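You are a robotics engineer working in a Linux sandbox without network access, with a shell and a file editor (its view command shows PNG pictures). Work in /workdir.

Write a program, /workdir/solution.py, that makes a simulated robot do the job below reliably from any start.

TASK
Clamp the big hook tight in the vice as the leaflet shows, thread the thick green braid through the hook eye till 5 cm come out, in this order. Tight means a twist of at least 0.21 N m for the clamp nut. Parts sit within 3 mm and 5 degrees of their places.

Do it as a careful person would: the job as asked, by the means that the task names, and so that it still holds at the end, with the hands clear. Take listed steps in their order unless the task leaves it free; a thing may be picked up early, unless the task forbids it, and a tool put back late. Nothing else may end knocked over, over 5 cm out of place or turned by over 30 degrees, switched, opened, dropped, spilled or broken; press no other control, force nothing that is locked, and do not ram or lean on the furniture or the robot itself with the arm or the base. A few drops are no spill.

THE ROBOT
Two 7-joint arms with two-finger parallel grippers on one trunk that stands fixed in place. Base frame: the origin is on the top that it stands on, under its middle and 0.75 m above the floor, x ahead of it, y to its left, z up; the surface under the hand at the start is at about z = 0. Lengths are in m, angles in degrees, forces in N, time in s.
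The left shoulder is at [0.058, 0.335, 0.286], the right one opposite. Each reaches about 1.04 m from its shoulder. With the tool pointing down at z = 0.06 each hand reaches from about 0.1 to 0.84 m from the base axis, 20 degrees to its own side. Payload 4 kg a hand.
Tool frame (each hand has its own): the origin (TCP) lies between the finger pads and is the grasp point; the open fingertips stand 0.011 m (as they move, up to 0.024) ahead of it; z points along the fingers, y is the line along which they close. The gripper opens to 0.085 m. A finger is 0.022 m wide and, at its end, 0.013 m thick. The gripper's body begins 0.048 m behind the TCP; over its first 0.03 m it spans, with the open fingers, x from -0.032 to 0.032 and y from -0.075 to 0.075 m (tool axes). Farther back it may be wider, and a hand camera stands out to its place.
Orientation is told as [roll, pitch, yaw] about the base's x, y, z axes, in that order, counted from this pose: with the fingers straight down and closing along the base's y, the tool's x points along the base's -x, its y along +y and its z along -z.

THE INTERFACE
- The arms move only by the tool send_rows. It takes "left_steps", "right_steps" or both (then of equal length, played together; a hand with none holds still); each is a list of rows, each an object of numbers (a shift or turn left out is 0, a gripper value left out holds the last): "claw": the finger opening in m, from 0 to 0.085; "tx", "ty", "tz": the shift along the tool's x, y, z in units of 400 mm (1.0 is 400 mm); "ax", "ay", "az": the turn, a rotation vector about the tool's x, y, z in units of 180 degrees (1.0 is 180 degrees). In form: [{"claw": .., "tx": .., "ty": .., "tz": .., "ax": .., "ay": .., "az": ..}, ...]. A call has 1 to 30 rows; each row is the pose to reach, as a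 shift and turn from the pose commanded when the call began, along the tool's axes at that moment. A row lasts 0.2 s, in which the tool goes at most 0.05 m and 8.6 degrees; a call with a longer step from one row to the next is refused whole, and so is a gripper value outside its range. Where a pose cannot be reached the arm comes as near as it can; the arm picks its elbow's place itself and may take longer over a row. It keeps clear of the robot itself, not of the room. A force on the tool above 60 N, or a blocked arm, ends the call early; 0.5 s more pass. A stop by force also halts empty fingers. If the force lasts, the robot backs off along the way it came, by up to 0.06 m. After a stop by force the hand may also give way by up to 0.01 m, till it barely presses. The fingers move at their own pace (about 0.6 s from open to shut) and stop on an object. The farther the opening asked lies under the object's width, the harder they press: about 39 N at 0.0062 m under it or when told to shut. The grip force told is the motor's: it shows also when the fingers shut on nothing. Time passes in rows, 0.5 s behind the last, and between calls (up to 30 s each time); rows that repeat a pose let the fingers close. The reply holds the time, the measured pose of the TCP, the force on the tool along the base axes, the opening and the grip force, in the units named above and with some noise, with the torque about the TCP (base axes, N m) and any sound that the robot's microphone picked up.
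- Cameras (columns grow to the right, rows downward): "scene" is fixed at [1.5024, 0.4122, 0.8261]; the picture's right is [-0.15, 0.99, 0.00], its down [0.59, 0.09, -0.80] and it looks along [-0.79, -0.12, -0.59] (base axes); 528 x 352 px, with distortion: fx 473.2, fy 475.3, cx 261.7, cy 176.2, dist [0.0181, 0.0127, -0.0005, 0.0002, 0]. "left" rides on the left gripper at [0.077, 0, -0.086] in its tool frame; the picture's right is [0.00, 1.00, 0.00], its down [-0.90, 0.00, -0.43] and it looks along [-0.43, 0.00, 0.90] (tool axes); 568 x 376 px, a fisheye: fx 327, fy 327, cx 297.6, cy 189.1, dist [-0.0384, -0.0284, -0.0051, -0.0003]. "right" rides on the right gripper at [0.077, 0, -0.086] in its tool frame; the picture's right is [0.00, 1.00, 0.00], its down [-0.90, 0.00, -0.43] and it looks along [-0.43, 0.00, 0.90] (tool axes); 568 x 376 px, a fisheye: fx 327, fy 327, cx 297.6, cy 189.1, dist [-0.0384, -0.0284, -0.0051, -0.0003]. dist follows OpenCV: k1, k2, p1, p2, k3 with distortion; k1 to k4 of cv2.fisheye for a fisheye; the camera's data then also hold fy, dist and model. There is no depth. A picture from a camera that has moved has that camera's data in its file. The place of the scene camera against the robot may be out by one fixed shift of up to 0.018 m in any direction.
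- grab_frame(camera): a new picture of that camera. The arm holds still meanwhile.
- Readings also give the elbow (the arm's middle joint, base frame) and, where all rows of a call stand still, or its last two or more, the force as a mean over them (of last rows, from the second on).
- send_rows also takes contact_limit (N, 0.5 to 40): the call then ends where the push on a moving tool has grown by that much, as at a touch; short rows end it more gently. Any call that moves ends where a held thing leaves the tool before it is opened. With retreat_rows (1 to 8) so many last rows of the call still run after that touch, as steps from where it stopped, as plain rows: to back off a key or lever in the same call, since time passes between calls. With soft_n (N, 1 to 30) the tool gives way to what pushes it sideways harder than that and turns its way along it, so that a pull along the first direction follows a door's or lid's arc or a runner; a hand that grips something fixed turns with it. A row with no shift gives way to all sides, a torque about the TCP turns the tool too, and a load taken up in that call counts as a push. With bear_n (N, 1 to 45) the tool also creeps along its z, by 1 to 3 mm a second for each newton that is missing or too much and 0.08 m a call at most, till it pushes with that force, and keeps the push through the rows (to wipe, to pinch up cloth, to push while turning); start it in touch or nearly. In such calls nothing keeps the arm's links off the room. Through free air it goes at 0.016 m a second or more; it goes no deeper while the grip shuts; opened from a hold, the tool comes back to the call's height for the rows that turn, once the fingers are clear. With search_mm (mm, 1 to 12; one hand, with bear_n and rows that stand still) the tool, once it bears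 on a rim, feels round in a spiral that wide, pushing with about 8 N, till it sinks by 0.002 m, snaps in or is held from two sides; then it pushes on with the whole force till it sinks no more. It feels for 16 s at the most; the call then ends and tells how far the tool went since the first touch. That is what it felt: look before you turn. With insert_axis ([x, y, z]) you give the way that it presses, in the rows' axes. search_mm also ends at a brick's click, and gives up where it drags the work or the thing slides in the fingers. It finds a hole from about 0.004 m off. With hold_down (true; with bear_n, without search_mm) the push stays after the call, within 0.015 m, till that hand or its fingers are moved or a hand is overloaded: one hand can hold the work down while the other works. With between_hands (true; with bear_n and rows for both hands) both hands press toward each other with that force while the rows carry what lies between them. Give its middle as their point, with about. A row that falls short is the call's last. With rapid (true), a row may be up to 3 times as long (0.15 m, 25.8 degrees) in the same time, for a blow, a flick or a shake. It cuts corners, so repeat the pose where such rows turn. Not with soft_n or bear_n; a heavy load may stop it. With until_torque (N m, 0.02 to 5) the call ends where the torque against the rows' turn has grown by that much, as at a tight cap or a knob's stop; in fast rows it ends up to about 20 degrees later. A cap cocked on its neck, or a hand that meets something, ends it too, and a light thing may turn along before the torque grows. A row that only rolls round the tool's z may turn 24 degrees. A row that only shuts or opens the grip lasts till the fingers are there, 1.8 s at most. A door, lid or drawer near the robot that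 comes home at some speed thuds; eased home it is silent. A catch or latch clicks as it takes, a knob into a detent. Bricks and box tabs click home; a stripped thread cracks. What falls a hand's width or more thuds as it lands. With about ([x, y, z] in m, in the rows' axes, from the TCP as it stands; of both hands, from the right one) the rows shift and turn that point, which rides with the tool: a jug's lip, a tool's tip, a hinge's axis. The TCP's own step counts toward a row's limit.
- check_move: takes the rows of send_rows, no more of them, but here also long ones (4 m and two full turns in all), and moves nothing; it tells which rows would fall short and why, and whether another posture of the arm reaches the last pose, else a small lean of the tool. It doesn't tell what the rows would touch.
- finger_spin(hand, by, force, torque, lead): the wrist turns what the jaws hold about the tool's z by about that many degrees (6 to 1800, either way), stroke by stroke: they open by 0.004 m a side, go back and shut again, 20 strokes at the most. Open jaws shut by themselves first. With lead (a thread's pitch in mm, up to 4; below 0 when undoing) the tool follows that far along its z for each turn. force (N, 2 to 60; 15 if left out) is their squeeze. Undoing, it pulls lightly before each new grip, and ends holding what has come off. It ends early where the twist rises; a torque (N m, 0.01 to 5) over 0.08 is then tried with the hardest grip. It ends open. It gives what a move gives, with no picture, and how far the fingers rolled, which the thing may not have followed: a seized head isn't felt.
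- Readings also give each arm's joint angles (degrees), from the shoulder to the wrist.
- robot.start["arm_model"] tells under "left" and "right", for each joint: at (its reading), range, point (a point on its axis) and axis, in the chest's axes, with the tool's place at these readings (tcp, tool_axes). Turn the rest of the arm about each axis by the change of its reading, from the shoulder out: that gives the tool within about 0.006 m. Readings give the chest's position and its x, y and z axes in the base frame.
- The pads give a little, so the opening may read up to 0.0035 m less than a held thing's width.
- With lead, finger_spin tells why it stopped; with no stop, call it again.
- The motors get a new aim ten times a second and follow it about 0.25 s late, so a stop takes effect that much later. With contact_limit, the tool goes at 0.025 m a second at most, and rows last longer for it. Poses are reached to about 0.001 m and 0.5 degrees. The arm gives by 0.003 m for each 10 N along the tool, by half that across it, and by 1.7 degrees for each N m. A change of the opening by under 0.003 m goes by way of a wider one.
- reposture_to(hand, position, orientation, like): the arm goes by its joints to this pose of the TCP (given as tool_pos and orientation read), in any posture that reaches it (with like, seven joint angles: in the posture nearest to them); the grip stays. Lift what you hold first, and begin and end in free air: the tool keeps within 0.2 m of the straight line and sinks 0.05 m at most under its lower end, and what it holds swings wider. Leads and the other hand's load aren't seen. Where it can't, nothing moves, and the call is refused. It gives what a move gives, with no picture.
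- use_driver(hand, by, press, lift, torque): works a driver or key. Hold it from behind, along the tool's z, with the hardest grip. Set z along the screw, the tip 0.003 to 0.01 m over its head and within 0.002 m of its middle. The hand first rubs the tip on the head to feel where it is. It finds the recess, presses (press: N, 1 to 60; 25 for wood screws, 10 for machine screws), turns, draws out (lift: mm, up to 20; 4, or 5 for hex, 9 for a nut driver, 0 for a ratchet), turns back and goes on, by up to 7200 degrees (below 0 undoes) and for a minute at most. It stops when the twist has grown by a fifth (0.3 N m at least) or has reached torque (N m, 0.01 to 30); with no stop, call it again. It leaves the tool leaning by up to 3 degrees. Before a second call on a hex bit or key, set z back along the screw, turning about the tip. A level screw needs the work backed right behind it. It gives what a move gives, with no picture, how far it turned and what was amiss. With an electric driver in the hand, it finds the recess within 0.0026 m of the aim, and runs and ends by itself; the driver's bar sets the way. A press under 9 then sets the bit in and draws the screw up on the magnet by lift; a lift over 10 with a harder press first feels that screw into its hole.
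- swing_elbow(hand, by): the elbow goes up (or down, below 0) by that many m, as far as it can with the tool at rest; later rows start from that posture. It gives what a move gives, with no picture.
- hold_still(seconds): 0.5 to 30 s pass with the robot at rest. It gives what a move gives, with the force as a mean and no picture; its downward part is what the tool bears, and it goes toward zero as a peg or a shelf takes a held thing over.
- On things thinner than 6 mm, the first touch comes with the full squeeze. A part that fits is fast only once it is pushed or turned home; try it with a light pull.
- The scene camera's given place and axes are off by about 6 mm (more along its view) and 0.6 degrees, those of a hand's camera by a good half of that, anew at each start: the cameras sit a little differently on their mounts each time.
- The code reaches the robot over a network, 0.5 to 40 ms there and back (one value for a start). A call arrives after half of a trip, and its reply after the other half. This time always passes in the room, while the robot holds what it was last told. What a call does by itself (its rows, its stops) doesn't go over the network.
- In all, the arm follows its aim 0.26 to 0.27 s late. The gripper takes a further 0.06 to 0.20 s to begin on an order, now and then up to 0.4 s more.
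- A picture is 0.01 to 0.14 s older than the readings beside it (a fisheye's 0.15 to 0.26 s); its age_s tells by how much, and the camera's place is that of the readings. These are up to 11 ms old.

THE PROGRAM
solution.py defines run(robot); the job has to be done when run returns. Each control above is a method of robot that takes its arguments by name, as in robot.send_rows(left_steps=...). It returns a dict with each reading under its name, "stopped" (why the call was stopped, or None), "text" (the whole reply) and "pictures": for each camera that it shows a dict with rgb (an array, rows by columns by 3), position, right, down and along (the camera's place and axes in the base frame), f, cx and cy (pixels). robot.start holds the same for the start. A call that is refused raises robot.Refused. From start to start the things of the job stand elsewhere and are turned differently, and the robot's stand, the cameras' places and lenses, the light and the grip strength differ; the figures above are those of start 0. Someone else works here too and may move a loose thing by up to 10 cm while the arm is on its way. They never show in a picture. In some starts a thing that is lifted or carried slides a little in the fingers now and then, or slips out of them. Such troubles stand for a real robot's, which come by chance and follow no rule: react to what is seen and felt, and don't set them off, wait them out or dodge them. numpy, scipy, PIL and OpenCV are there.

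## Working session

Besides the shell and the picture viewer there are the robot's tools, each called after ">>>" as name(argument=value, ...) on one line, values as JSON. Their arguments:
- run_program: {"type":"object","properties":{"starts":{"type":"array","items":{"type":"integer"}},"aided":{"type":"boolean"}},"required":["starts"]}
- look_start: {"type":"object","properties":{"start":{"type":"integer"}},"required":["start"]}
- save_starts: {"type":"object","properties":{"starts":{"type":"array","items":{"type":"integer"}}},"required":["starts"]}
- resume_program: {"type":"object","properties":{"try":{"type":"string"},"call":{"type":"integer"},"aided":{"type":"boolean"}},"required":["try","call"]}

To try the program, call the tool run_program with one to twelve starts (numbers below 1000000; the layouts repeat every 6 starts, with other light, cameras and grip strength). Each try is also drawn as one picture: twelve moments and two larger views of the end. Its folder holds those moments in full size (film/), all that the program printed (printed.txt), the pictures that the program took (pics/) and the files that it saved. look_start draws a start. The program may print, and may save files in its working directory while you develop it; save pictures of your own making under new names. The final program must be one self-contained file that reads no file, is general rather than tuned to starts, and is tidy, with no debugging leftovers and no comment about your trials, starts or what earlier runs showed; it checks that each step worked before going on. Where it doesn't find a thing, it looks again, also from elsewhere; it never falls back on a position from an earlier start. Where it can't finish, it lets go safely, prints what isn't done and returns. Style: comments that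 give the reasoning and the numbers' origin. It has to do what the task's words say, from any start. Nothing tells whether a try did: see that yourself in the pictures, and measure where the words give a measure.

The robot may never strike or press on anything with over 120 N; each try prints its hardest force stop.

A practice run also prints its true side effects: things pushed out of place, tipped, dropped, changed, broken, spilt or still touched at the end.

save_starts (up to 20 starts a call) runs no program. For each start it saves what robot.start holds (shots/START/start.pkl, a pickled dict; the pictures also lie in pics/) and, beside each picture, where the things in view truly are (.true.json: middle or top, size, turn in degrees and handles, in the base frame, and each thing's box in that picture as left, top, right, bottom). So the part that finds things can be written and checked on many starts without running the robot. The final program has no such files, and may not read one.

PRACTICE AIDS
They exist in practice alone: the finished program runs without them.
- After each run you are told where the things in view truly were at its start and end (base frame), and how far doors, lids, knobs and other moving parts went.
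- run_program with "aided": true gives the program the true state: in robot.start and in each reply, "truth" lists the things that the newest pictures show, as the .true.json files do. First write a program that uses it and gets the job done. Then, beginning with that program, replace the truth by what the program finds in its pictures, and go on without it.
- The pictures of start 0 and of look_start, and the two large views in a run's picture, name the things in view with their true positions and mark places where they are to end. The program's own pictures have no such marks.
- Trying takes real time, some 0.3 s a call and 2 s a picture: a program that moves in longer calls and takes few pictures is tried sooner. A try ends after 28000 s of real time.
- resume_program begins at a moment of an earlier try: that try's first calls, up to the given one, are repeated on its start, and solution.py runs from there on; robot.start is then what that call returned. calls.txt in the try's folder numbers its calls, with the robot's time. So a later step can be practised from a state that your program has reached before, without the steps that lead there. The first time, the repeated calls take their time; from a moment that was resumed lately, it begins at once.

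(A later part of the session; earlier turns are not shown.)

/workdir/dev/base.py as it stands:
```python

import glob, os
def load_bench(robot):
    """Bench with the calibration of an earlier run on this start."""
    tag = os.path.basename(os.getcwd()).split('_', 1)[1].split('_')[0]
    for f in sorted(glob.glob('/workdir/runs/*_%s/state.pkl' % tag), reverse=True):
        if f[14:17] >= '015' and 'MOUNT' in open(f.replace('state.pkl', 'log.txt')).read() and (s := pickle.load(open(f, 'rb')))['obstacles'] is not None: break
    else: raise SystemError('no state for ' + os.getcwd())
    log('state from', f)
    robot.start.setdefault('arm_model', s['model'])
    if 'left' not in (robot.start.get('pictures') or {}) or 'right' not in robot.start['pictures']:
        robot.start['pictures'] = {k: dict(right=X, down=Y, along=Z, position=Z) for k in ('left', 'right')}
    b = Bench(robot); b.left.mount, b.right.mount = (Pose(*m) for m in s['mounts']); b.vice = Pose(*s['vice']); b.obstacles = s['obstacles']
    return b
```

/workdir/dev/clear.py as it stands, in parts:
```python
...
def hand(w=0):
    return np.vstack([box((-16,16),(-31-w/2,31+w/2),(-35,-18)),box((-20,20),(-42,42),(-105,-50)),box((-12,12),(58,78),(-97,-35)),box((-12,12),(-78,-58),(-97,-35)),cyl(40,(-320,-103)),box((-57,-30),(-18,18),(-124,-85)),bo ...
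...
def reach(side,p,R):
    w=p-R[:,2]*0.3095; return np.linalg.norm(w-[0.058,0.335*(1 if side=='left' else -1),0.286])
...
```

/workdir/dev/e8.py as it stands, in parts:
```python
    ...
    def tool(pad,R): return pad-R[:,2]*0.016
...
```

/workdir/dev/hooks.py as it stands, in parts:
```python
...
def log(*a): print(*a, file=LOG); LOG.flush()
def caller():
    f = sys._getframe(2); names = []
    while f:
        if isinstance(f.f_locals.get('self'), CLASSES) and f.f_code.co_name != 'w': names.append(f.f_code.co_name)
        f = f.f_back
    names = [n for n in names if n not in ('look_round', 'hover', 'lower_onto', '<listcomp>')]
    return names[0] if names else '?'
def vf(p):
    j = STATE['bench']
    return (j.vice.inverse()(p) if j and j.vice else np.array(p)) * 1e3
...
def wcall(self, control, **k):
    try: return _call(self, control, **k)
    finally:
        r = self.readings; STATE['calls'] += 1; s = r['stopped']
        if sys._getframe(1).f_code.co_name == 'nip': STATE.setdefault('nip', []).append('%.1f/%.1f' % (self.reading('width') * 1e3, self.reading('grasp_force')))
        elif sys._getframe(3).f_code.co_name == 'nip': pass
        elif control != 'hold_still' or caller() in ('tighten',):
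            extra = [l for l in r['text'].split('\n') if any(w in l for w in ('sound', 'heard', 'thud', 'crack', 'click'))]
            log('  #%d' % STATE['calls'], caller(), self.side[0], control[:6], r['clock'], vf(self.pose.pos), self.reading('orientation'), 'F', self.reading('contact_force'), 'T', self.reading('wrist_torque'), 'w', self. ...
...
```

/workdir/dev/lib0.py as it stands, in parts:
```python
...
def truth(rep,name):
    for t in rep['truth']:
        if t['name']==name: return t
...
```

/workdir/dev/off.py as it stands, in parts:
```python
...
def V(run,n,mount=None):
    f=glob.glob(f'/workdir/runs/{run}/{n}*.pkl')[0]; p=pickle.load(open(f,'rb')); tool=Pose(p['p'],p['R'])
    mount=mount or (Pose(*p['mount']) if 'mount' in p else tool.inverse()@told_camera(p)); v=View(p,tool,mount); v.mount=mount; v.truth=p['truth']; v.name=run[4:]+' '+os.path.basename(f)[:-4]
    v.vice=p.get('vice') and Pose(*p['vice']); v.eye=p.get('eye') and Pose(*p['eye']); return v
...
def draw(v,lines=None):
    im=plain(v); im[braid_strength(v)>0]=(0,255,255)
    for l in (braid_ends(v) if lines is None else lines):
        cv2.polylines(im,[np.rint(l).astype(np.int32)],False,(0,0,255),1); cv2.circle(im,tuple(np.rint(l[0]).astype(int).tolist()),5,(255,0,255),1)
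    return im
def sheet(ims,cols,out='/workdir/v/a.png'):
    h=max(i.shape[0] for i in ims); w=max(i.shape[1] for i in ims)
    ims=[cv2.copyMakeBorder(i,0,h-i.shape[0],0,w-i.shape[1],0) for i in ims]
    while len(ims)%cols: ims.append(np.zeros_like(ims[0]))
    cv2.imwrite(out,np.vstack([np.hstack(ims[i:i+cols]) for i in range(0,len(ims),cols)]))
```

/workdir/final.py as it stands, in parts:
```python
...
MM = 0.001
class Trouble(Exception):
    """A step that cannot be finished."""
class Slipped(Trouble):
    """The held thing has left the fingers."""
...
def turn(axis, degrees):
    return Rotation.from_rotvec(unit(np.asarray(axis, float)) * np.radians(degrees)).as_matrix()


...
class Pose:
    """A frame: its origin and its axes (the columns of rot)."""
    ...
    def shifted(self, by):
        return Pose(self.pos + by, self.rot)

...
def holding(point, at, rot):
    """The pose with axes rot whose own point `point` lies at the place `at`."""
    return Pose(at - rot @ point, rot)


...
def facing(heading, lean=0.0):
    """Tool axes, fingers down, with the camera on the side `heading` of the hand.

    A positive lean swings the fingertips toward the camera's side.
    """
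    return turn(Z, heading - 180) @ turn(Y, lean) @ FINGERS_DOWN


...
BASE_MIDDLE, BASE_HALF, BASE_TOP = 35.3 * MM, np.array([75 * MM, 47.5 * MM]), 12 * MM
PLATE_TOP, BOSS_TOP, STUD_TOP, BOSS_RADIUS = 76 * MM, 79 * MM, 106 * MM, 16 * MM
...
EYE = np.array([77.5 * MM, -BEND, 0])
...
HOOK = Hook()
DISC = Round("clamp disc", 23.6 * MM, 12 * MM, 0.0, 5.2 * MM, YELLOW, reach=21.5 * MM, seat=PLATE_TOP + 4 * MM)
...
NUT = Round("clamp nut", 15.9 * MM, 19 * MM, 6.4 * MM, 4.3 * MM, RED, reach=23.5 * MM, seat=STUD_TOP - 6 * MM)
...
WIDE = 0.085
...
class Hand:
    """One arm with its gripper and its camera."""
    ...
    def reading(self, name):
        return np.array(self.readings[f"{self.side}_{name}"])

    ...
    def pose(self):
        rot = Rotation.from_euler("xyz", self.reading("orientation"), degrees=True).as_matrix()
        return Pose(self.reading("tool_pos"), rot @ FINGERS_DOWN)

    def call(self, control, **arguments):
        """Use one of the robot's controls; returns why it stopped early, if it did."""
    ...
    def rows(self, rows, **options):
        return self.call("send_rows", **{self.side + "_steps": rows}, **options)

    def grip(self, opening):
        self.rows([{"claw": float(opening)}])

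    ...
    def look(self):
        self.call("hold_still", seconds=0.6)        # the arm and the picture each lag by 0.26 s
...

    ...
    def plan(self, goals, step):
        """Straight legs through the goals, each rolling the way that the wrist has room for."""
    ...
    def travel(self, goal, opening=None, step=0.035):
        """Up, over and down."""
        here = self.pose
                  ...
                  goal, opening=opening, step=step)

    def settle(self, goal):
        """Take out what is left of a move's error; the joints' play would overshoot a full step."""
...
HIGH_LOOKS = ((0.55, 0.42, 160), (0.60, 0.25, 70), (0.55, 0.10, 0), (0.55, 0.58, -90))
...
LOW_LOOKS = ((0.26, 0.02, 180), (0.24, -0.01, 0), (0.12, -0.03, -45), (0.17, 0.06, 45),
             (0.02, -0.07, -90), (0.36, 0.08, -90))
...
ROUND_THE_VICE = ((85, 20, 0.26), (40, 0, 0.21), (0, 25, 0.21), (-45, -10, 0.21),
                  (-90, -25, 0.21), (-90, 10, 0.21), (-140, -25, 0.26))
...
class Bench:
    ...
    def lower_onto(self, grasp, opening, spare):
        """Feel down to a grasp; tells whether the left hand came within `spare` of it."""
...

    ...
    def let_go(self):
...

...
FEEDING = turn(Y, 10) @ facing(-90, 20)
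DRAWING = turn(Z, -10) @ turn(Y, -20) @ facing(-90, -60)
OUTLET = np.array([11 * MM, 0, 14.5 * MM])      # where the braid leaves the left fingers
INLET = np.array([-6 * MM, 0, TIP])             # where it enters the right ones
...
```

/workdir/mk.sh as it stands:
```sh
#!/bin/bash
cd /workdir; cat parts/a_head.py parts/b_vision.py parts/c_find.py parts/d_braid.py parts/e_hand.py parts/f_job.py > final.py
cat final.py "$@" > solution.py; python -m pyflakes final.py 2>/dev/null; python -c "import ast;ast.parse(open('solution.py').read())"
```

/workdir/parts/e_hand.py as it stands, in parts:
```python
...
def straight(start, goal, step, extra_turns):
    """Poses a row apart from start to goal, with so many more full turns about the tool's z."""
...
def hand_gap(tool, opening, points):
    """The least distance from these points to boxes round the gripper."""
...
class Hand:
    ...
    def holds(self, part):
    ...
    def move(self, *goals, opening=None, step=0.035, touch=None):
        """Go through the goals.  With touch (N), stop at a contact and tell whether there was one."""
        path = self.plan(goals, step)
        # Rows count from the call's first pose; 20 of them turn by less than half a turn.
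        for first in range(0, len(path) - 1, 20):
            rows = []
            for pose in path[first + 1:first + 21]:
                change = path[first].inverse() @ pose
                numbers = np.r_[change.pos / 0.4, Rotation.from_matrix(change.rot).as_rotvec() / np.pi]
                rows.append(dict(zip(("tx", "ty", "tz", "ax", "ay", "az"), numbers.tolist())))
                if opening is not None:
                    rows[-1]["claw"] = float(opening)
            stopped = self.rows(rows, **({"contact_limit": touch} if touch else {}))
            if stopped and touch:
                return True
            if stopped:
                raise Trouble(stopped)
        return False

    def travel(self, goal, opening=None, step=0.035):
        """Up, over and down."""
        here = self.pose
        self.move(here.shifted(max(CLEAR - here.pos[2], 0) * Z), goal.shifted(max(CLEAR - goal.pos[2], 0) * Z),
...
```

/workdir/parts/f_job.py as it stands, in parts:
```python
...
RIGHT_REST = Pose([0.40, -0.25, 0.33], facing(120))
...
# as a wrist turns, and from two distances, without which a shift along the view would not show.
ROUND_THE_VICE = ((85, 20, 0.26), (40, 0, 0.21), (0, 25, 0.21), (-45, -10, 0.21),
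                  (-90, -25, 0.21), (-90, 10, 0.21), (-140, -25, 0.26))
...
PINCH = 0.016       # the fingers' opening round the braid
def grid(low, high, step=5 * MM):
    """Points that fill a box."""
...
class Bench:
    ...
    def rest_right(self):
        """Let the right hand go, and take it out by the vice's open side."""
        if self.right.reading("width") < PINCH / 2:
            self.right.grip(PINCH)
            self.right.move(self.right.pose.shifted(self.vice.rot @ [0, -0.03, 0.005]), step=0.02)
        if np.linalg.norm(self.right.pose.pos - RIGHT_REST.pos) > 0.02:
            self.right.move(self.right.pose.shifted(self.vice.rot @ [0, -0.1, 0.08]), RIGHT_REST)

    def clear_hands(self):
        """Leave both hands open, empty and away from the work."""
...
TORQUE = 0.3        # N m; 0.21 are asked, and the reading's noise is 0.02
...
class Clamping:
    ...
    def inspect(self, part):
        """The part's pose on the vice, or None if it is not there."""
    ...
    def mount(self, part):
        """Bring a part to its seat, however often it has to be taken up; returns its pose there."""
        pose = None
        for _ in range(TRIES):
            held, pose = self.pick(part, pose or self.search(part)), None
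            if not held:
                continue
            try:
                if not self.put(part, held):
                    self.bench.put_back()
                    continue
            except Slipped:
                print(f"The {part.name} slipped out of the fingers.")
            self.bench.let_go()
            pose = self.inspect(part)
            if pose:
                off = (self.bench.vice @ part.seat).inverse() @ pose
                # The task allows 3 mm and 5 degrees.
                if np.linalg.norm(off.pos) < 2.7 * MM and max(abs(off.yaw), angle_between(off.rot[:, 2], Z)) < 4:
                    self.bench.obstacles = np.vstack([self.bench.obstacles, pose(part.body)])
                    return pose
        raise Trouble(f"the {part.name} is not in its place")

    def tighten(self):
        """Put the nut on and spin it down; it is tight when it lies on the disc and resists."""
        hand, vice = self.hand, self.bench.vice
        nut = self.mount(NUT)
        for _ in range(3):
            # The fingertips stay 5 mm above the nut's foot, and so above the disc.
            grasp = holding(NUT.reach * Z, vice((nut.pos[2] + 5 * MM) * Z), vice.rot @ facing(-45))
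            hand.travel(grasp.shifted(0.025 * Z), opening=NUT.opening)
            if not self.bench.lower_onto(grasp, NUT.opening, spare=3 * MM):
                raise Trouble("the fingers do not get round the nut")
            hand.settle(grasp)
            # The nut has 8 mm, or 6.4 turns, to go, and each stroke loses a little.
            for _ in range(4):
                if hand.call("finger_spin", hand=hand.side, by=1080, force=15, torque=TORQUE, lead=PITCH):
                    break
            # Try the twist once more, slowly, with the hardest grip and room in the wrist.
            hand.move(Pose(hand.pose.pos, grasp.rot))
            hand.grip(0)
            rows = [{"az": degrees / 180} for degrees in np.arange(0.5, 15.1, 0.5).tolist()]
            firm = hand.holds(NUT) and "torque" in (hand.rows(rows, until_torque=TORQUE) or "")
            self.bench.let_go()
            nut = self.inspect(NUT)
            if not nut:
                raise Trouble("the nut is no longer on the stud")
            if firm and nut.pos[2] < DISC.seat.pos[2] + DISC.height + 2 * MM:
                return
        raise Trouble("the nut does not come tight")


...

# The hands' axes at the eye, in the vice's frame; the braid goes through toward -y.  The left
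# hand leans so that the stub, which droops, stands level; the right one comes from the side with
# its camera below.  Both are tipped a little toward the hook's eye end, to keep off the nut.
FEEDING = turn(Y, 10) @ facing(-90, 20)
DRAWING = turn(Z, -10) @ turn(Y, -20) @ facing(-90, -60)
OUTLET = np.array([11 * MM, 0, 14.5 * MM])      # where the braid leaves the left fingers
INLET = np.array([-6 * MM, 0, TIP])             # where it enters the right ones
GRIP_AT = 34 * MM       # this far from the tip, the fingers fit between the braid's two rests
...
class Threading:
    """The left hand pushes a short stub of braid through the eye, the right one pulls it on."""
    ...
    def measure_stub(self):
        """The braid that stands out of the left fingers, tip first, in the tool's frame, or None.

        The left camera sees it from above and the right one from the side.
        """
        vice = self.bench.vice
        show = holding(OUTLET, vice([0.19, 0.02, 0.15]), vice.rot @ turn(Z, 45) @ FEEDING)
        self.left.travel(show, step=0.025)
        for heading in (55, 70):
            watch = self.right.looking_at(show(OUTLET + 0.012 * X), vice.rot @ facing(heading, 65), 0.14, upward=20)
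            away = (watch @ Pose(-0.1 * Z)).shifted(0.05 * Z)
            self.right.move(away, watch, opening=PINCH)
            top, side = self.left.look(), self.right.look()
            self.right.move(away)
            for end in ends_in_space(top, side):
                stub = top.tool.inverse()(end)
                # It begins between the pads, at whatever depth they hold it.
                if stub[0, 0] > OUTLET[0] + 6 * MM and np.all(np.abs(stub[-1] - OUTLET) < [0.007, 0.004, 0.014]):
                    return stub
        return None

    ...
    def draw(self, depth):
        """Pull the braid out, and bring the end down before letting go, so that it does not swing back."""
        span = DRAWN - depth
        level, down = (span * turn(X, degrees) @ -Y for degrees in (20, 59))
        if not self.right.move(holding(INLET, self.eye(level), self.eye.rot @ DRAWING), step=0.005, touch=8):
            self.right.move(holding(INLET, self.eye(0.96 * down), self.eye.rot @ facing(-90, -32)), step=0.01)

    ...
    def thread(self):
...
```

```bash
cd /workdir; cat > dev/t20.py <<'E'
exec(open('dev/off.py').read())
vice=Pose([0.47,0.152,0],turn(Z,45)); eye=vice@HOOK.seat@Pose(EYE); out=-eye.rot[:,1]
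SH=np.array([0.058,-0.335,0.286]); SL=np.array([0.058,0.335,0.286])
def d(p,s=SH): return round(float(np.linalg.norm(p(-0.31*Z)-s)),3)
rot=eye.rot@DRAWING; tool=holding(INLET,eye([0,-0.012,0]),rot); ready=tool.shifted(0.03*out)
print('pinch',d(tool),d(ready),d(ready.shifted(0.04*out+0.02*Z)),d(ready.shifted(0.08*out+0.1*Z)))
span=0.08; level,down=(span*turn(X,a)@-Y for a in (20,59))
p=holding(INLET,eye(level),rot); q=holding(INLET,eye(0.96*down),eye.rot@facing(-90,-32)); print('draw',d(p),d(q))
q2=q.shifted(vice.rot@[0,-0.03,0.005]); print('rest',d(q2),d(q2.shifted(vice.rot@[0,-0.1,0.08])))
mount=Pose([0.077,0,-0.086],np.array([[0,1,0],[-0.9,0,-0.435],[-0.435,0,0.9]]).T)
def looking_at(point,rot,distance,upward=0): return holding(mount(turn(X,upward)@Z*distance),point,rot)
show=holding(OUTLET,vice([0.19,0.02,0.15]),vice.rot@turn(Z,45)@FEEDING); print('show',d(show,SL), 'feed',d(holding(OUTLET,eye([0,0.02,0]),eye.rot@FEEDING),SL))
for h in (55,70):
    w=looking_at(show(OUTLET+0.012*X),vice.rot@facing(h,65),0.14,20); print('watch',d(w),d((w@Pose(-0.1*Z)).shifted(0.05*Z)))
print('calib',[[d(looking_at(vice(0.08*Z),vice.rot@facing(h,l),ds),s) for h,l,ds in ROUND_THE_VICE] for s in (SH,SL)])
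print('survey',[[d(vice@Pose([x,y,0.21],facing(h))@Pose(a*Y),SL) for a in (0,-0.06)] for x,y,h in LOW_LOOKS])
print('high',[d(Pose([x,y,0.33],facing(h)),SL) for x,y,h in HIGH_LOOKS])
print(DRAWING)
E
python dev/t20.py; cat > dev/x3.py <<'E'
def _run(robot):
    b = load_bench(robot); hand = b.left; vice = b.vice
    def yaw():
        v = hand.look(); return v.truth.get('clamp nut', {}).get('yaw')
    grasp = holding(NUT.reach * Z, vice((0.092 + 5 * MM) * Z), vice.rot @ facing(-45))
    hand.travel(grasp.shifted(0.025 * Z), opening=NUT.opening); b.lower_onto(grasp, NUT.opening, 3 * MM); hand.settle(grasp)
    hand.grip(0); y0 = hand.pose.yaw; print('grip', hand.reading('grasp_force'), hand.reading('wrist_torque'), yaw())
    for i in range(14):
        hand.rows([{"az": 1 / 180}]); t = hand.reading('wrist_torque')[2]; y = yaw()
        print(i + 1, 'turned %.1f' % (y0 - hand.pose.yaw), 'T', t, hand.reading('wrist_torque')[2], 'nut', y)
        if t > 0.45: break
    b.let_go()
E
./mk.sh dev/hooks.py dev/base.py dev/x3.py; grep "STEP tighten" runs/021_start*/log.txt
```

```text
pinch 0.662 0.674 0.691 0.711
draw 0.692 0.738
rest 0.746 0.786
show 0.442 feed 0.427
watch 0.67 0.654
watch 0.762 0.77
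calib [[0.672, 0.682, 0.508, 0.724, 0.67, 0.676, 0.51], [0.611, 0.492, 0.455, 0.566, 0.65, 0.447, 0.599]]
survey [[0.627, 0.667], [0.634, 0.595], [0.581, 0.572], [0.543, 0.49], [0.573, 0.595], [0.666, 0.714]]
high [0.612, 0.653, 0.65, 0.654]
[[ 0.2  -0.93  0.32]
 [-0.54  0.16  0.82]
 [-0.81 -0.34 -0.47]]
runs/021_start25/log.txt:STEP tighten  -> None #194
runs/021_start26/log.txt:STEP tighten  -> None #193
runs/021_start29/log.txt:STEP tighten  -> None #192
runs/021_start30/log.txt:STEP tighten  -> None #194
runs/021_start33/log.txt:STEP tighten  -> None #212
runs/021_start34/log.txt:STEP tighten  -> None #191
```

>>> resume_program(try="021_start30", call=194, aided=true)

```text
start 30: the program ran to its end; ended at 467 s after 56 calls; force stops 0; side effects: none; picture: runs/023_start30/film.png
truly, at the start (base frame, m): big hook middle [0.658, 0.279, 0.023], turned 40.0 degrees; clamp disc middle [0.746, 0.354, 0.015], turned 40.0 degrees; clamp nut middle [0.8, 0.399, 0.019], turned 40.0 degrees; thick green braid middle [0.634, 0.391, 0.012]; hook eye top [0.705, 0.294, 0.023], turned 40.0 degrees; vice leaflet middle [0.24, 0.184, 0.133], turned 45.0 degrees; tying vice middle [0.495, 0.177, 0.053], turned 45.0 degrees; lid middle [0.279, 0.633, 0.059], turned 45.0 degrees; kitchen scale middle [0.417, 0.445, 0.009], turned 45.0 degrees; rubber stamp middle [0.431, 0.629, 0.039], turned 135.0 degrees; kitchen scale tare button middle [0.517, 0.423, 0.019], slid to -0.0 (shut 0.0, open 0.002); rig tub middle [0.279, 0.633, 0.03], turned 45.0 degrees; batch card middle [0.527, 0.647, 0.0], turned 45.0 degrees; batch card middle [0.601, 0.566, 0.0], turned 49.0 degrees; hook box lid middle [0.124, 0.51, 0.029], turned to -0.0 degrees (shut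 0.0, open 160.0); ink pad middle [0.453, 0.742, 0.008], turned 45.0 degrees
truly, at the end (base frame, m): big hook middle [0.493, 0.175, 0.078], turned 45.0 degrees; clamp disc middle [0.469, 0.152, 0.086], turned 37.0 degrees; clamp nut middle [0.47, 0.152, 0.102], turned -26.0 degrees; thick green braid middle [0.633, 0.391, 0.012]; hook eye top [0.538, 0.193, 0.078], turned 45.0 degrees; tying vice middle [0.495, 0.177, 0.053], turned 45.0 degrees; vice leaflet middle [0.24, 0.184, 0.133], turned 45.0 degrees; kitchen scale tare button middle [0.517, 0.423, 0.019], slid to -0.0 (shut 0.0, open 0.002); kitchen scale middle [0.417, 0.445, 0.009], turned 45.0 degrees; vice parts board middle [0.68, 0.37, 0.011], turned 40.0 degrees
truly, parts that move: kitchen scale tare button slides from 0 (shut) to 2 (open) mm: -0 at the start, -0 to -0 on the way, -0 at the end; hook box lid turns from 0 (shut) to 160 (open) degrees: -0 at the start, -0 to -0 on the way, -0 at the end
grip 26.8 [0.05 0.01 0.03] -13.0
1 turned 0.7 T 0.23 0.18 nut -14.0
2 turned 1.8 T 0.28 0.19 nut -15.0
3 turned 2.7 T 0.36 0.19 nut -16.0
4 turned 4.0 T 0.37 0.17 nut -17.0
5 turned 4.7 T 0.37 0.3 nut -18.0
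6 turned 5.8 T 0.31 0.22 nut -19.0
7 turned 6.6 T 0.41 0.17 nut -19.0
8 turned 7.7 T 0.4 0.32 nut -20.0
9 turned 8.6 T 0.39 0.08 nut -21.0
10 turned 9.9 T 0.38 0.22 nut -22.0
11 turned 10.6 T 0.1 0.14 nut -23.0
12 turned 11.8 T 0.25 0.14 nut -24.0
13 turned 12.6 T 0.23 0.38 nut -25.0
14 turned 13.8 T 0.41 0.33 nut -26.0
```

```bash
cd /workdir; python - <<'E'
p='parts/f_job.py'; s=open(p).read()
s=s.replace('''(0, 25, 0.21), (-45, -10, 0.21),''','''(0, 25, 0.21), (-45, 0, 0.21),''')
s=s.replace('''            self.right.move(self.right.pose.shifted(self.vice.rot @ [0, -0.03, 0.005]), step=0.02)''','''            self.right.move(self.right.pose.shifted(self.vice.rot @ [-0.005, -0.03, 0.005]), step=0.02)''')
s=s.replace('''self.vice.rot @ [0, -0.1, 0.08]), RIGHT_REST)''','''self.vice.rot @ [-0.04, -0.07, 0.08]), RIGHT_REST)''')
a=s.index("            # Try the twist once more"); b=s.index("            self.bench.let_go()\n            nut = self.inspect(NUT)")
s=s[:a]+'''            hand.move(Pose(hand.pose.pos, grasp.rot))       # back to where the wrist has room
            firm = self.resists()
'''+s[b:]
s=s.replace('''    def tighten(self):''','''    def resists(self):
        """Turn the nut on in small steps with the hardest grip; tells whether it bears the full twist."""
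        self.hand.grip(0)
        for _ in range(20):
            self.hand.rows([{"az": 1.5 / 180}])
            if self.hand.holds(NUT) and self.hand.reading("wrist_torque")[2] > TORQUE:
                return True
        return False

    def tighten(self):''')
s=s.replace('''# The hands' axes at the eye, in the vice's frame; the braid goes through toward -y.  The left
# hand leans so that the stub, which droops, stands level; the right one comes from the side with
# its camera below.  Both are tipped a little toward the hook's eye end, to keep off the nut.
FEEDING = turn(Y, 10) @ facing(-90, 20)
DRAWING = turn(Z, -10) @ turn(Y, -20) @ facing(-90, -60)
''','''# The hands' axes at the eye, in the vice's frame; the braid goes through toward -y.  The left
# hand leans back, against the stub's droop, and tips away from the nut.  The right one comes from
# the side with its camera below, and stands up near the table; it tips toward its shoulder, for reach.
FEEDING = turn(Y, 10) @ facing(-90, 20)
DRAWING = turn(Z, -10) @ turn(Y, -20) @ facing(-90, -60)
LAYING = turn(Z, -10) @ turn(Y, -10) @ facing(-90, -32)
''')
s=s.replace("self.eye.rot @ facing(-90, -32)), step=0.01)","self.eye.rot @ LAYING), step=0.01)")
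s=s.replace('''        for heading in (55, 70):
            watch = self.right.looking_at(show(OUTLET + 0.012 * X), vice.rot @ facing(heading, 65), 0.14, upward=20)''','''        for rot in (facing(55, 65), facing(50, 52)):
            watch = self.right.looking_at(show(OUTLET + 0.012 * X), vice.rot @ rot, 0.14, upward=20)''')
open(p,'w').write(s)
p='parts/e_hand.py'; s=open(p).read()
s=s.replace('''            if stopped:
                raise Trouble(stopped)
        return False
''','''            if stopped:
                raise Trouble(stopped)
            # At the end of its reach the arm falls short without a stop; 25 mm are the least room planned.
            if np.linalg.norm(self.pose.pos - pose.pos) > 0.025:
                raise Trouble(f"the {self.side} hand falls short")
        return False
''')
open(p,'w').write(s)
p='dev/hooks.py'; s=open(p).read()
s=s.replace("('sound', 'heard', 'thud', 'crack', 'click')","('sound', 'heard', 'thud', 'crack', 'click', 'out of reach', 'short')")
open(p,'w').write(s)
E
cat >> dev/t20.py <<'E'
ob=vice(np.vstack([grid([-0.035,-0.03,BASE_TOP],[0.044,0.03,PLATE_TOP]),(HOOK.seat)(HOOK.body),Pose(0.092*Z)(NUT.body),Pose(0.08*Z)(DISC.body)])); table=vice(grid([-0.1,-0.4,0],[0.3,-0.05,0.0001],0.01)); base=vice(grid([-0.04,-0.0475,0.012],[0.11,0.0475,0.0121]))
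def g(p,o=0): return d(p),[round(hand_gap(p,o,x)*1e3) for x in (ob,table,base)]
q=holding(INLET,eye(0.96*down),eye.rot@LAYING); print('---- draw',[g(x) for x in straight(p,q,0.015,0)], g(q,PINCH))
for s in (q,tool,p):
    q2=s.shifted(vice.rot@[-0.005,-0.03,0.005]); q3=q2.shifted(vice.rot@[-0.04,-0.07,0.08]); print('rest',g(q2,PINCH),g(q3,PINCH),max(d(x) for x in straight(q3,RIGHT_REST,0.02,0)),min(g(x)[1][0] for x in straight(q3,RIGHT_REST,0.02,0)))
for r in (facing(55,65),facing(50,52)):
    w=looking_at(show(OUTLET+0.012*X),vice.rot@r,0.14,20); a=(w@Pose(-0.1*Z)).shifted(0.05*Z)
    L=show(np.vstack([grid([-.011,-.013,-.018],[.011,.013,.024]),grid([-.032,-.078,-.2],[.032,.078,-.035],0.01),grid([-.057,-.048,-.174],[.1,.048,-.085],0.01)]))
    print('watch',g(w),g(a),'to left',round(hand_gap(w,PINCH,L)*1e3),g(a.shifted(vice.rot@[-0.04,-0.07,0.08])))
E
python dev/t20.py | tail -7
```

```text
 [-0.81 -0.34 -0.47]]
---- draw [(0.679, [54, 9, 43]), (0.669, [46, 16, 30]), (0.662, [38, 8, 17]), (0.658, [23, 2, 5])] (0.658, [23, 0, 4])
rest (0.662, [52, 6, 34]) (0.656, [123, 85, 133]) 0.645 130
rest (0.669, [27, 32, 54]) (0.667, [120, 112, 158]) 0.655 128
rest (0.701, [89, 5, 81]) (0.702, [168, 84, 184]) 0.688 174
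watch (0.67, [32, 100, 93]) (0.654, [132, 192, 188]) to left 41 (0.667, [232, 272, 288])
watch (0.653, [55, 114, 107]) (0.643, [156, 225, 218]) to left 25 (0.662, [249, 305, 315])
```

```bash
cd /workdir; sed -i 's/for degrees in (20, 59))/for degrees in (18, 53))/' parts/f_job.py; sed -i 's/for a in (20,59)/for a in (18,53)/' dev/t20.py; python dev/t20.py | tail -6
cat > dev/drop.py <<'E'

# ---- drop injection: the left fingers open at a chosen moment of a carry
import os, random
START = int(os.getcwd().split('start')[-1].split('_')[0])
PLAN = {}
def inject(hand, goals, part, step):
    """Go so far along the way, open the fingers, and report a slip."""
    path = hand.plan(goals, step); k = max(1, int(part * (len(path) - 1)))
    _move(hand, *path[1:k + 1:2], path[k], step=step); w = float(hand.reading('width'))
    hand.grip(min(w + 0.012, WIDE)); hand.call('hold_still', seconds=1.0); hand.grip(0)
    print('INJECT at', vf(hand.pose.pos).round()); log('STEP INJECT', vf(hand.pose.pos)); raise Slipped('injected')
_move = Hand.move
def dmove(self, *goals, **k):
    if self.side == 'left' and STATE['bench'] and STATE['bench'].taken_from and not k.get('touch'):
        c = caller(); f = sys._getframe(1)
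        while f and not isinstance(f.f_locals.get('part'), (Round, Hook)): f = f.f_back
        key = (f.f_locals['part'].name.split()[-1] if f else 'braid', c)
        if PLAN.get(key): inject(self, goals, PLAN[key].pop(0), k.get('step', 0.035))
    return _move(self, *goals, **k)
Hand.move = dmove
E
cat > dev/x4.py <<'E'
PLAN = {25: {('braid', 'measure_stub'): [0.3]}, 26: {('braid', 'measure_stub'): [1.0]}, 29: {('braid', 'feed'): [0.6]}, 30: {('braid', 'feed'): [1.0]}, 33: {('braid', 'measure_stub'): [0.6]}, 34: {('braid', 'measure_stub'): [0.12]}}[START]
def _run(robot):
    b = load_bench(robot); t = Threading(b)
    try: t.thread(); print('done')
    except Trouble as e: print('NOT DONE', e)
    b.clear_hands()
E
./mk.sh dev/hooks.py dev/base.py dev/drop.py dev/x4.py
```

```text
---- draw [(0.68, [56, 13, 47]), (0.671, [49, 19, 35]), (0.664, [42, 13, 23]), (0.66, [29, 6, 13])] (0.66, [29, 5, 11])
rest (0.664, [58, 10, 41]) (0.66, [130, 89, 141]) 0.648 137
rest (0.669, [27, 32, 54]) (0.667, [120, 112, 158]) 0.655 128
rest (0.701, [90, 7, 84]) (0.703, [170, 87, 186]) 0.688 176
watch (0.67, [32, 100, 93]) (0.654, [132, 192, 188]) to left 41 (0.667, [232, 272, 288])
watch (0.653, [55, 114, 107]) (0.643, [156, 225, 218]) to left 25 (0.662, [249, 305, 315])
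```

>>> resume_program(try="021_start30", call=194, aided=true)

```text
start 30: the program ran to its end; ended at 681 s after 174 calls; force stops 0; side effects: none; picture: runs/024_start30/film.png
truly, at the start (base frame, m): big hook middle [0.658, 0.279, 0.023], turned 40.0 degrees; clamp disc middle [0.746, 0.354, 0.015], turned 40.0 degrees; clamp nut middle [0.8, 0.399, 0.019], turned 40.0 degrees; thick green braid middle [0.634, 0.391, 0.012]; hook eye top [0.705, 0.294, 0.023], turned 40.0 degrees; vice leaflet middle [0.24, 0.184, 0.133], turned 45.0 degrees; tying vice middle [0.495, 0.177, 0.053], turned 45.0 degrees; lid middle [0.279, 0.633, 0.059], turned 45.0 degrees; kitchen scale middle [0.417, 0.445, 0.009], turned 45.0 degrees; rubber stamp middle [0.431, 0.629, 0.039], turned 135.0 degrees; kitchen scale tare button middle [0.517, 0.423, 0.019], slid to -0.0 (shut 0.0, open 0.002); rig tub middle [0.279, 0.633, 0.03], turned 45.0 degrees; batch card middle [0.527, 0.647, 0.0], turned 45.0 degrees; batch card middle [0.601, 0.566, 0.0], turned 49.0 degrees; hook box lid middle [0.124, 0.51, 0.029], turned to -0.0 degrees (shut 0.0, open 160.0); ink pad middle [0.453, 0.742, 0.008], turned 45.0 degrees
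truly, at the end (base frame, m): big hook middle [0.493, 0.175, 0.078], turned 45.0 degrees; clamp disc middle [0.469, 0.152, 0.086], turned 38.0 degrees; clamp nut middle [0.47, 0.152, 0.102], turned -13.0 degrees; thick green braid middle [0.552, 0.253, 0.022]; hook eye top [0.538, 0.193, 0.078], turned 45.0 degrees; kitchen scale tare button middle [0.517, 0.423, 0.019], slid to -0.0 (shut 0.0, open 0.002); vice parts board middle [0.68, 0.37, 0.011], turned 40.0 degrees; batch card middle [0.601, 0.566, 0.0], turned 49.0 degrees; kitchen scale middle [0.417, 0.445, 0.009], turned 45.0 degrees; tying vice middle [0.495, 0.177, 0.053], turned 45.0 degrees; rubber stamp middle [0.431, 0.629, 0.039], turned 135.0 degrees; batch card middle [0.527, 0.647, 0.0], turned 45.0 degrees
truly, parts that move: kitchen scale tare button slides from 0 (shut) to 2 (open) mm: -0 at the start, -0 to -0 on the way, -0 at the end; hook box lid turns from 0 (shut) to 160 (open) degrees: -0 at the start, -0 to -0 on the way, -0 at the end; ink pad lid turns from 0 (shut) to 180 (open) degrees: 180 at the start, 180 to 180 on the way, 180 at the end
INJECT at [ 76.  42. 124.]
The braid slipped out of the fingers.
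done
```

>>> resume_program(try="021_start25", call=194, aided=true)

```text
start 25: the program ran to its end; ended at 516 s after 61 calls; force stops 0; side effects: none; picture: runs/025_start25/film.png
truly, at the start (base frame, m): big hook middle [0.67, 0.288, 0.023], turned 44.0 degrees; clamp disc middle [0.752, 0.368, 0.015], turned 44.0 degrees; clamp nut middle [0.803, 0.417, 0.019], turned 44.0 degrees; thick green braid middle [0.637, 0.397, 0.012]; hook eye top [0.715, 0.305, 0.023], turned 44.0 degrees; kitchen scale tare button middle [0.517, 0.423, 0.019], slid to -0.0 (shut 0.0, open 0.002); kitchen scale middle [0.417, 0.445, 0.009], turned 45.0 degrees; vice leaflet middle [0.227, 0.182, 0.133], turned 38.0 degrees; rubber stamp middle [0.431, 0.629, 0.039], turned 135.0 degrees; tying vice middle [0.495, 0.177, 0.053], turned 45.0 degrees; lid middle [0.279, 0.633, 0.059], turned 45.0 degrees; batch card middle [0.601, 0.566, 0.0], turned 49.0 degrees; batch card middle [0.527, 0.647, 0.0], turned 45.0 degrees; rig tub middle [0.279, 0.633, 0.03], turned 45.0 degrees; vice parts board middle [0.685, 0.38, 0.011], turned 44.0 degrees; ink pad middle [0.453, 0.742, 0.008], turned 45.0 degrees
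truly, at the end (base frame, m): big hook middle [0.492, 0.174, 0.078], turned 45.0 degrees; clamp disc middle [0.471, 0.152, 0.086], turned 41.0 degrees; clamp nut middle [0.47, 0.152, 0.102], turned -22.0 degrees; thick green braid middle [0.66, 0.426, 0.012]; hook eye top [0.538, 0.192, 0.078], turned 45.0 degrees; kitchen scale tare button middle [0.517, 0.423, 0.019], slid to -0.0 (shut 0.0, open 0.002); vice parts board middle [0.685, 0.38, 0.011], turned 44.0 degrees; batch card middle [0.601, 0.566, 0.0], turned 49.0 degrees; kitchen scale middle [0.417, 0.445, 0.009], turned 45.0 degrees; tying vice middle [0.495, 0.177, 0.053], turned 45.0 degrees; rubber stamp middle [0.431, 0.629, 0.039], turned 135.0 degrees; batch card middle [0.527, 0.647, 0.0], turned 45.0 degrees
truly, parts that move: kitchen scale tare button slides from 0 (shut) to 2 (open) mm: -0 at the start, -0 to -0 on the way, -0 at the end; ink pad lid turns from 0 (shut) to 180 (open) degrees: 180 at the start, 180 to 180 on the way, 180 at the end
INJECT at [406.  51. 150.]
The braid slipped out of the fingers.
NOT DONE the left hand falls short
```

>>> resume_program(try="021_start26", call=193, aided=true)

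```text
start 26: the program ran to its end; ended at 790 s after 244 calls; force stops 0; side effects: none; picture: runs/026_start26/film.png
truly, at the start (base frame, m): big hook middle [0.674, 0.281, 0.023], turned 45.0 degrees; clamp disc middle [0.755, 0.362, 0.015], turned 45.0 degrees; clamp nut middle [0.805, 0.412, 0.019], turned 45.0 degrees; thick green braid middle [0.64, 0.39, 0.012]; hook eye top [0.719, 0.299, 0.023], turned 45.0 degrees; vice leaflet middle [0.241, 0.162, 0.133], turned 46.0 degrees; kitchen scale middle [0.417, 0.445, 0.009], turned 45.0 degrees; kitchen scale tare button middle [0.517, 0.423, 0.019], slid to -0.0 (shut 0.0, open 0.002); tying vice middle [0.495, 0.177, 0.053], turned 45.0 degrees; rubber stamp middle [0.431, 0.629, 0.039], turned 135.0 degrees; lid middle [0.279, 0.633, 0.059], turned 45.0 degrees; batch card middle [0.601, 0.566, 0.0], turned 49.0 degrees; batch card middle [0.527, 0.647, 0.0], turned 45.0 degrees; rig tub middle [0.279, 0.633, 0.03], turned 45.0 degrees; ink pad middle [0.453, 0.742, 0.008], turned 45.0 degrees; vice parts board middle [0.688, 0.373, 0.011], turned 45.0 degrees
truly, at the end (base frame, m): big hook middle [0.493, 0.174, 0.078], turned 45.0 degrees; clamp disc middle [0.471, 0.152, 0.086], turned 43.0 degrees; clamp nut middle [0.47, 0.152, 0.102], turned -19.0 degrees; thick green braid middle [0.572, 0.272, 0.023]; hook eye top [0.538, 0.193, 0.078], turned 45.0 degrees; kitchen scale tare button middle [0.517, 0.423, 0.019], slid to -0.0 (shut 0.0, open 0.002); vice parts board middle [0.688, 0.373, 0.011], turned 45.0 degrees; batch card middle [0.601, 0.566, 0.0], turned 49.0 degrees; kitchen scale middle [0.417, 0.445, 0.009], turned 45.0 degrees; tying vice middle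 [0.495, 0.177, 0.053], turned 45.0 degrees; rubber stamp middle [0.431, 0.629, 0.039], turned 135.0 degrees; batch card middle [0.527, 0.647, 0.0], turned 45.0 degrees
truly, parts that move: kitchen scale tare button slides from 0 (shut) to 2 (open) mm: -0 at the start, -0 to -0 on the way, -0 at the end; ink pad lid turns from 0 (shut) to 180 (open) degrees: 180 at the start, 180 to 180 on the way, 180 at the end
INJECT at [180.  33. 160.]
The braid slipped out of the fingers.
done
```

```bash
cd /workdir; F='STEP (nip|pick|measure_stub|way_through|feed|pinch|end_through|lay_on|search|INJ)|RAISED|reach'; for r in 024_start30 026_start26; do echo == $r; grep -E "$F" runs/$r/log.txt | cut -c1-170; grep " pic " runs/$r/log.txt | tail -1; done; echo; awk '/INJECT/{f=1} f' runs/025_start25/log.txt | cut -c1-250
```

```text
== 024_start30
STEP search  -> line [354.25  56.52 -55.54] .. [140.28  50.97 -65.68] len 219.0 #15
STEP nip left True 1.6/0.2 2.4/0.0 1.9/0.0 1.8/0.1 2.0/0.1 1.6/0.8 1.6/2.1
STEP pick  -> 0.007936139435223439 #48
STEP measure_stub  -> line [33.71 -1.   18.19] .. [10.69  0.37 14.75] len 23.5 #55
STEP way_through  -> 7 #55
STEP INJECT [ 76.41  42.12 124.1 ]
STEP feed RAISED Slipped('injected')
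STEP hand_over RAISED Slipped('injected')
STEP bring_end RAISED Slipped('injected')
STEP end_through_eye  -> None #80
STEP search  -> line [232.14 102.54 -69.32] .. [149.68  63.13 -89.67] len 126.2 #86
STEP pick  -> 0.001 #99
STEP lay_on_rests  -> None #104
STEP search  -> line [356.58  60.13 -57.84] .. [141.91  69.4  -68.11] len 221.3 #111
STEP nip left True 1.6/1.9
STEP pick  -> 0.007572220507061227 #126
STEP measure_stub  -> line [32.57 -1.63 25.66] .. [10.76  0.43 16.64] len 23.9 #133
STEP way_through  -> 7 #133
STEP feed  -> True #141
STEP nip right True 1.5/0.4 1.8/1.0 1.6/1.6
STEP pinch  -> 0.005 #154
STEP end_through_eye  -> line [ -6.54 -34.11 -72.55] .. [ 36.58 -47.3    2.41] len 140.1 #173
 pic 29l_end_through_eye #173 [[124, 76, -68], [16, 67, -77], [-5, -34, -70]]
== 026_start26
STEP search  -> line [357.42  64.37 -55.01] .. [150.57  39.93 -69.07] len 213.2 #15
STEP nip left True 1.7/0.0 1.4/0.7 1.5/1.3
STEP pick  -> 0.009581527710328532 #36
STEP INJECT [180.17  33.07 160.2 ]
STEP measure_stub RAISED Slipped('injected')
STEP hand_over RAISED Slipped('injected')
STEP bring_end RAISED Slipped('injected')
STEP end_through_eye  -> None #60
STEP search  -> line [139.54  38.25 -65.12] .. [152.12  73.28 -64.35] len 40.8 #66
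STEP nip left False 2.1/0.0 2.0/0.0 1.9/0.1 1.9/0.0 0.8/0.1
STEP pick  -> 0.009912521451611252 #93
STEP measure_stub  -> None #107
STEP lay_on_rests  -> None #113
STEP search  -> line [232.04  98.93 -67.62] .. [148.16  80.56 -72.33] len 91.6 #120
STEP pick  -> 0.001 #133
STEP lay_on_rests  -> None #138
STEP search  -> line [141.4   38.3  -68.12] .. [152.08  67.93 -64.65] len 35.9 #145
STEP pick  -> None #152
STEP search  -> line [232.95  94.59 -68.28] .. [144.11  60.   -87.23] len 118.7 #158
STEP pick  -> 0.0011775168707498923 #171
STEP lay_on_rests  -> None #176
STEP search  -> line [358.64  65.26 -57.12] .. [160.14  61.82 -58.72] len 211.1 #183
STEP nip left True 1.5/0.1 1.3/1.7
STEP pick  -> 0.008793470987187236 #201
STEP measure_stub  -> line [33.77 -1.25 20.88] .. [ 9.83  0.18 16.09] len 24.6 #208
STEP way_through  -> 7 #208
STEP feed  -> True #216
STEP nip right True 1.8/1.8
STEP pinch  -> 0.003 #224
STEP end_through_eye  -> line [ 55.13 -72.33  31.29] .. [  5.32 -11.32   0.9 ] len 96.9 #243
 pic 43l_end_through_eye #243 [[174, 79, -69], [1, 2, -4], [-4, -35, -76]]

STEP INJECT [406.32  51.27 149.7 ]
STEP measure_stub RAISED Slipped('injected')
STEP hand_over RAISED Slipped('injected')
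STEP bring_end RAISED Slipped('injected')
  #34 let_go l send_r 472.8 [406.32  51.27 149.7 ] [   0.2    0.  -135.7] F [-0.2 -0.7  0.4] T [ 0.   -0.02 -0.01] w 0.0161 0.1 q7 -29.1  
  #35 let_go l send_r 473.9 [405.82  52.19 199.2 ] [   0.2    0.1 -135.6] F [-0.1  0.2  0. ] T [0.04 0.03 0.02] w 0.0161 0.1 q7 -29.6  
STEP let_go  -> None #35
STEP rest_right  -> None #35
  #36 end_through_eye l send_r 477.5 [ 87.85 -20.57 144.8 ] [  -0.1    0.  -135.1] F [ 0.2 -0.3  0.1] T [-0.01  0.    0.  ] w 0.0852 0.0 q7 -55.4  
 pic 08l_end_through_eye #38 [[156, 103, -68], [159, 75, -68], [345, 64, -59]]
  #39 end_through_eye l send_r 481.2 [103.9  -49.67 134.6 ] [  0.2 -19.9 179.8] F [-0.3  0.4 -0.8] T [-0.02  0.    0.  ] w 0.0849 0.0 q7 -13.4  
 pic 09l_end_through_eye #41 [[156, 103, -68], [159, 75, -68], [345, 64, -59]]
  #42 end_through_eye l send_r 485.0 [ 73.89 -67.62 131.6 ] [ -0.1 -25.  134.8] F [-0.1  0.5  0.4] T [-0.01 -0.06 -0.04] w 0.0849 0.2 q7 17.2  
 pic 10l_end_through_eye #44 [[156, 103, -68], [159, 75, -68], [345, 64, -59]]
  #45 end_through_eye l send_r 492.1 [ 85.72 -17.6  145.7 ] [   0.1    0.2 -115.3] F [0.4 0.3 0.7] T [-0.02 -0.01  0.04] w 0.0851 0.0 q7 -73.0  
 pic 11l_end_through_eye #47 [[156, 103, -68], [159, 75, -68], [345, 64, -59]]
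  #48 end_through_eye l send_r 495.7 [113.91 -36.77 136.8 ] [   0.1  -20.2 -159.8] F [ 0.1  0.2 -0.1] T [ 0.02  0.02 -0.04] w 0.0851 0.2 q7 -27.1  
 pic 12l_end_through_eye #50 [[156, 103, -68], [159, 75, -68], [345, 64, -59]]
  #51 end_through_eye l send_r 499.3 [ 90.29 -65.89 132.2 ] [ -0.1 -25.1 154.7] F [ 0.   0.  -0.4] T [ 0.01  0.   -0.02] w 0.0849 0.0 q7 4.0  
 pic 13l_end_through_eye #53 [[156, 103, -68], [159, 75, -68], [345, 64, -59]]
STEP end_through_eye  -> None #53
  #54 survey l send_r 505.3 [261.14 -39.98 210.2 ] [ 0.2 -0.2 44.6] F [ 0.  -0.2  1.6] T [0.03 0.   0.01] w 0.0849 0.0 q7 121.3  
 pic 14l_survey #56 [[156, 103, -68], [159, 75, -68], [345, 64, -59]]
  #57 survey l send_r 507.5 [258.6   18.98 208.9 ] [-0.2  0.2 45.1] F [ 1.4 -0.8 -0.1] T [-0.01  0.02 -0.01] w 0.0855 0.1 q7 121.8  
 pic 15l_survey #59 [[156, 103, -68], [159, 75, -68], [345, 64, -59]]
STEP search  -> line [329.4   56.21 -65.13] .. [355.18  75.5  -50.4 ] len 36.4 #59
STEP note_rests  -> None #59
  #60 pick l send_r 512.4 [434.78  35.21 173.6 ] [-0.4 -0.1 90.5] F [ 0.1 -0.4  0.6] T [-0.02 -0.01 -0.01] w 0.05 0.1 q7 101.2  left hand out of reach, approached as far as the arm can: row 8 (row 8: joint 4 
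STEP pick RAISED Trouble('the left hand falls short')
STEP bring_end RAISED Trouble('the left hand falls short')
STEP thread RAISED Trouble('the left hand falls short')
STEP rest_right  -> None #60
  #61 clear_hands l send_r 515.6 [267.02  82.57 298.8 ] [ 0.  -0.2 85.1] F [ 0.5  0.6 -0.5] T [-0.01  0.03  0.02] w 0.0851 0.1 q7 91.9  
STEP clear_hands  -> None #61
```

```bash
cd /workdir; ls runs/026_start26/*.pkl | xargs -n1 basename | tr '\n' ' '; cat > dev/t21.py <<'E'
exec(open('dev/off.py').read())
ims=[draw(V(r,n)) for r,n in [('025_start25','15l'),('026_start26','15l'),('026_start26','17l'),('026_start26','23l'),('026_start26','27l'),('026_start26','29l'),('026_start26','41l'),('026_start26','42l'),('026_start26','43l')]]
sheet([cv2.resize(i,None,fx=0.85,fy=0.85,interpolation=cv2.INTER_AREA) for i in ims],3)
E
python dev/t21.py
```

```text
01l_find_eye.pkl 02l_find_eye.pkl 03l_find_eye.pkl 04l_survey.pkl 05l_survey.pkl 06l_pick.pkl 07l_pick.pkl 08l_end_through_eye.pkl 09l_end_through_eye.pkl 10l_end_through_eye.pkl 11l_end_through_eye.pkl 12l_end_through_eye.pkl 13l_end_through_eye.pkl 14l_survey.pkl 15l_survey.pkl 16l_pick.pkl 17l_pick.pkl 18l_measure_stub.pkl 19r_measure_stub.pkl 20l_measure_stub.pkl 21r_measure_stub.pkl 22l_survey.pkl 23l_survey.pkl 24l_pick.pkl 25l_pick.pkl 26l_survey.pkl 27l_survey.pkl 28l_pick.pkl 29l_pick.pkl 30l_survey.pkl 31l_survey.pkl 32l_pick.pkl 33l_pick.pkl 34l_survey.pkl 35l_survey.pkl 36l_pick.pkl 37l_pick.pkl 38l_measure_stub.pkl 39r_measure_stub.pkl 40l_feed.pkl 41l_end_through_eye.pkl 42l_end_through_eye.pkl 43l_end_through_eye.pkl state.pkl 
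```

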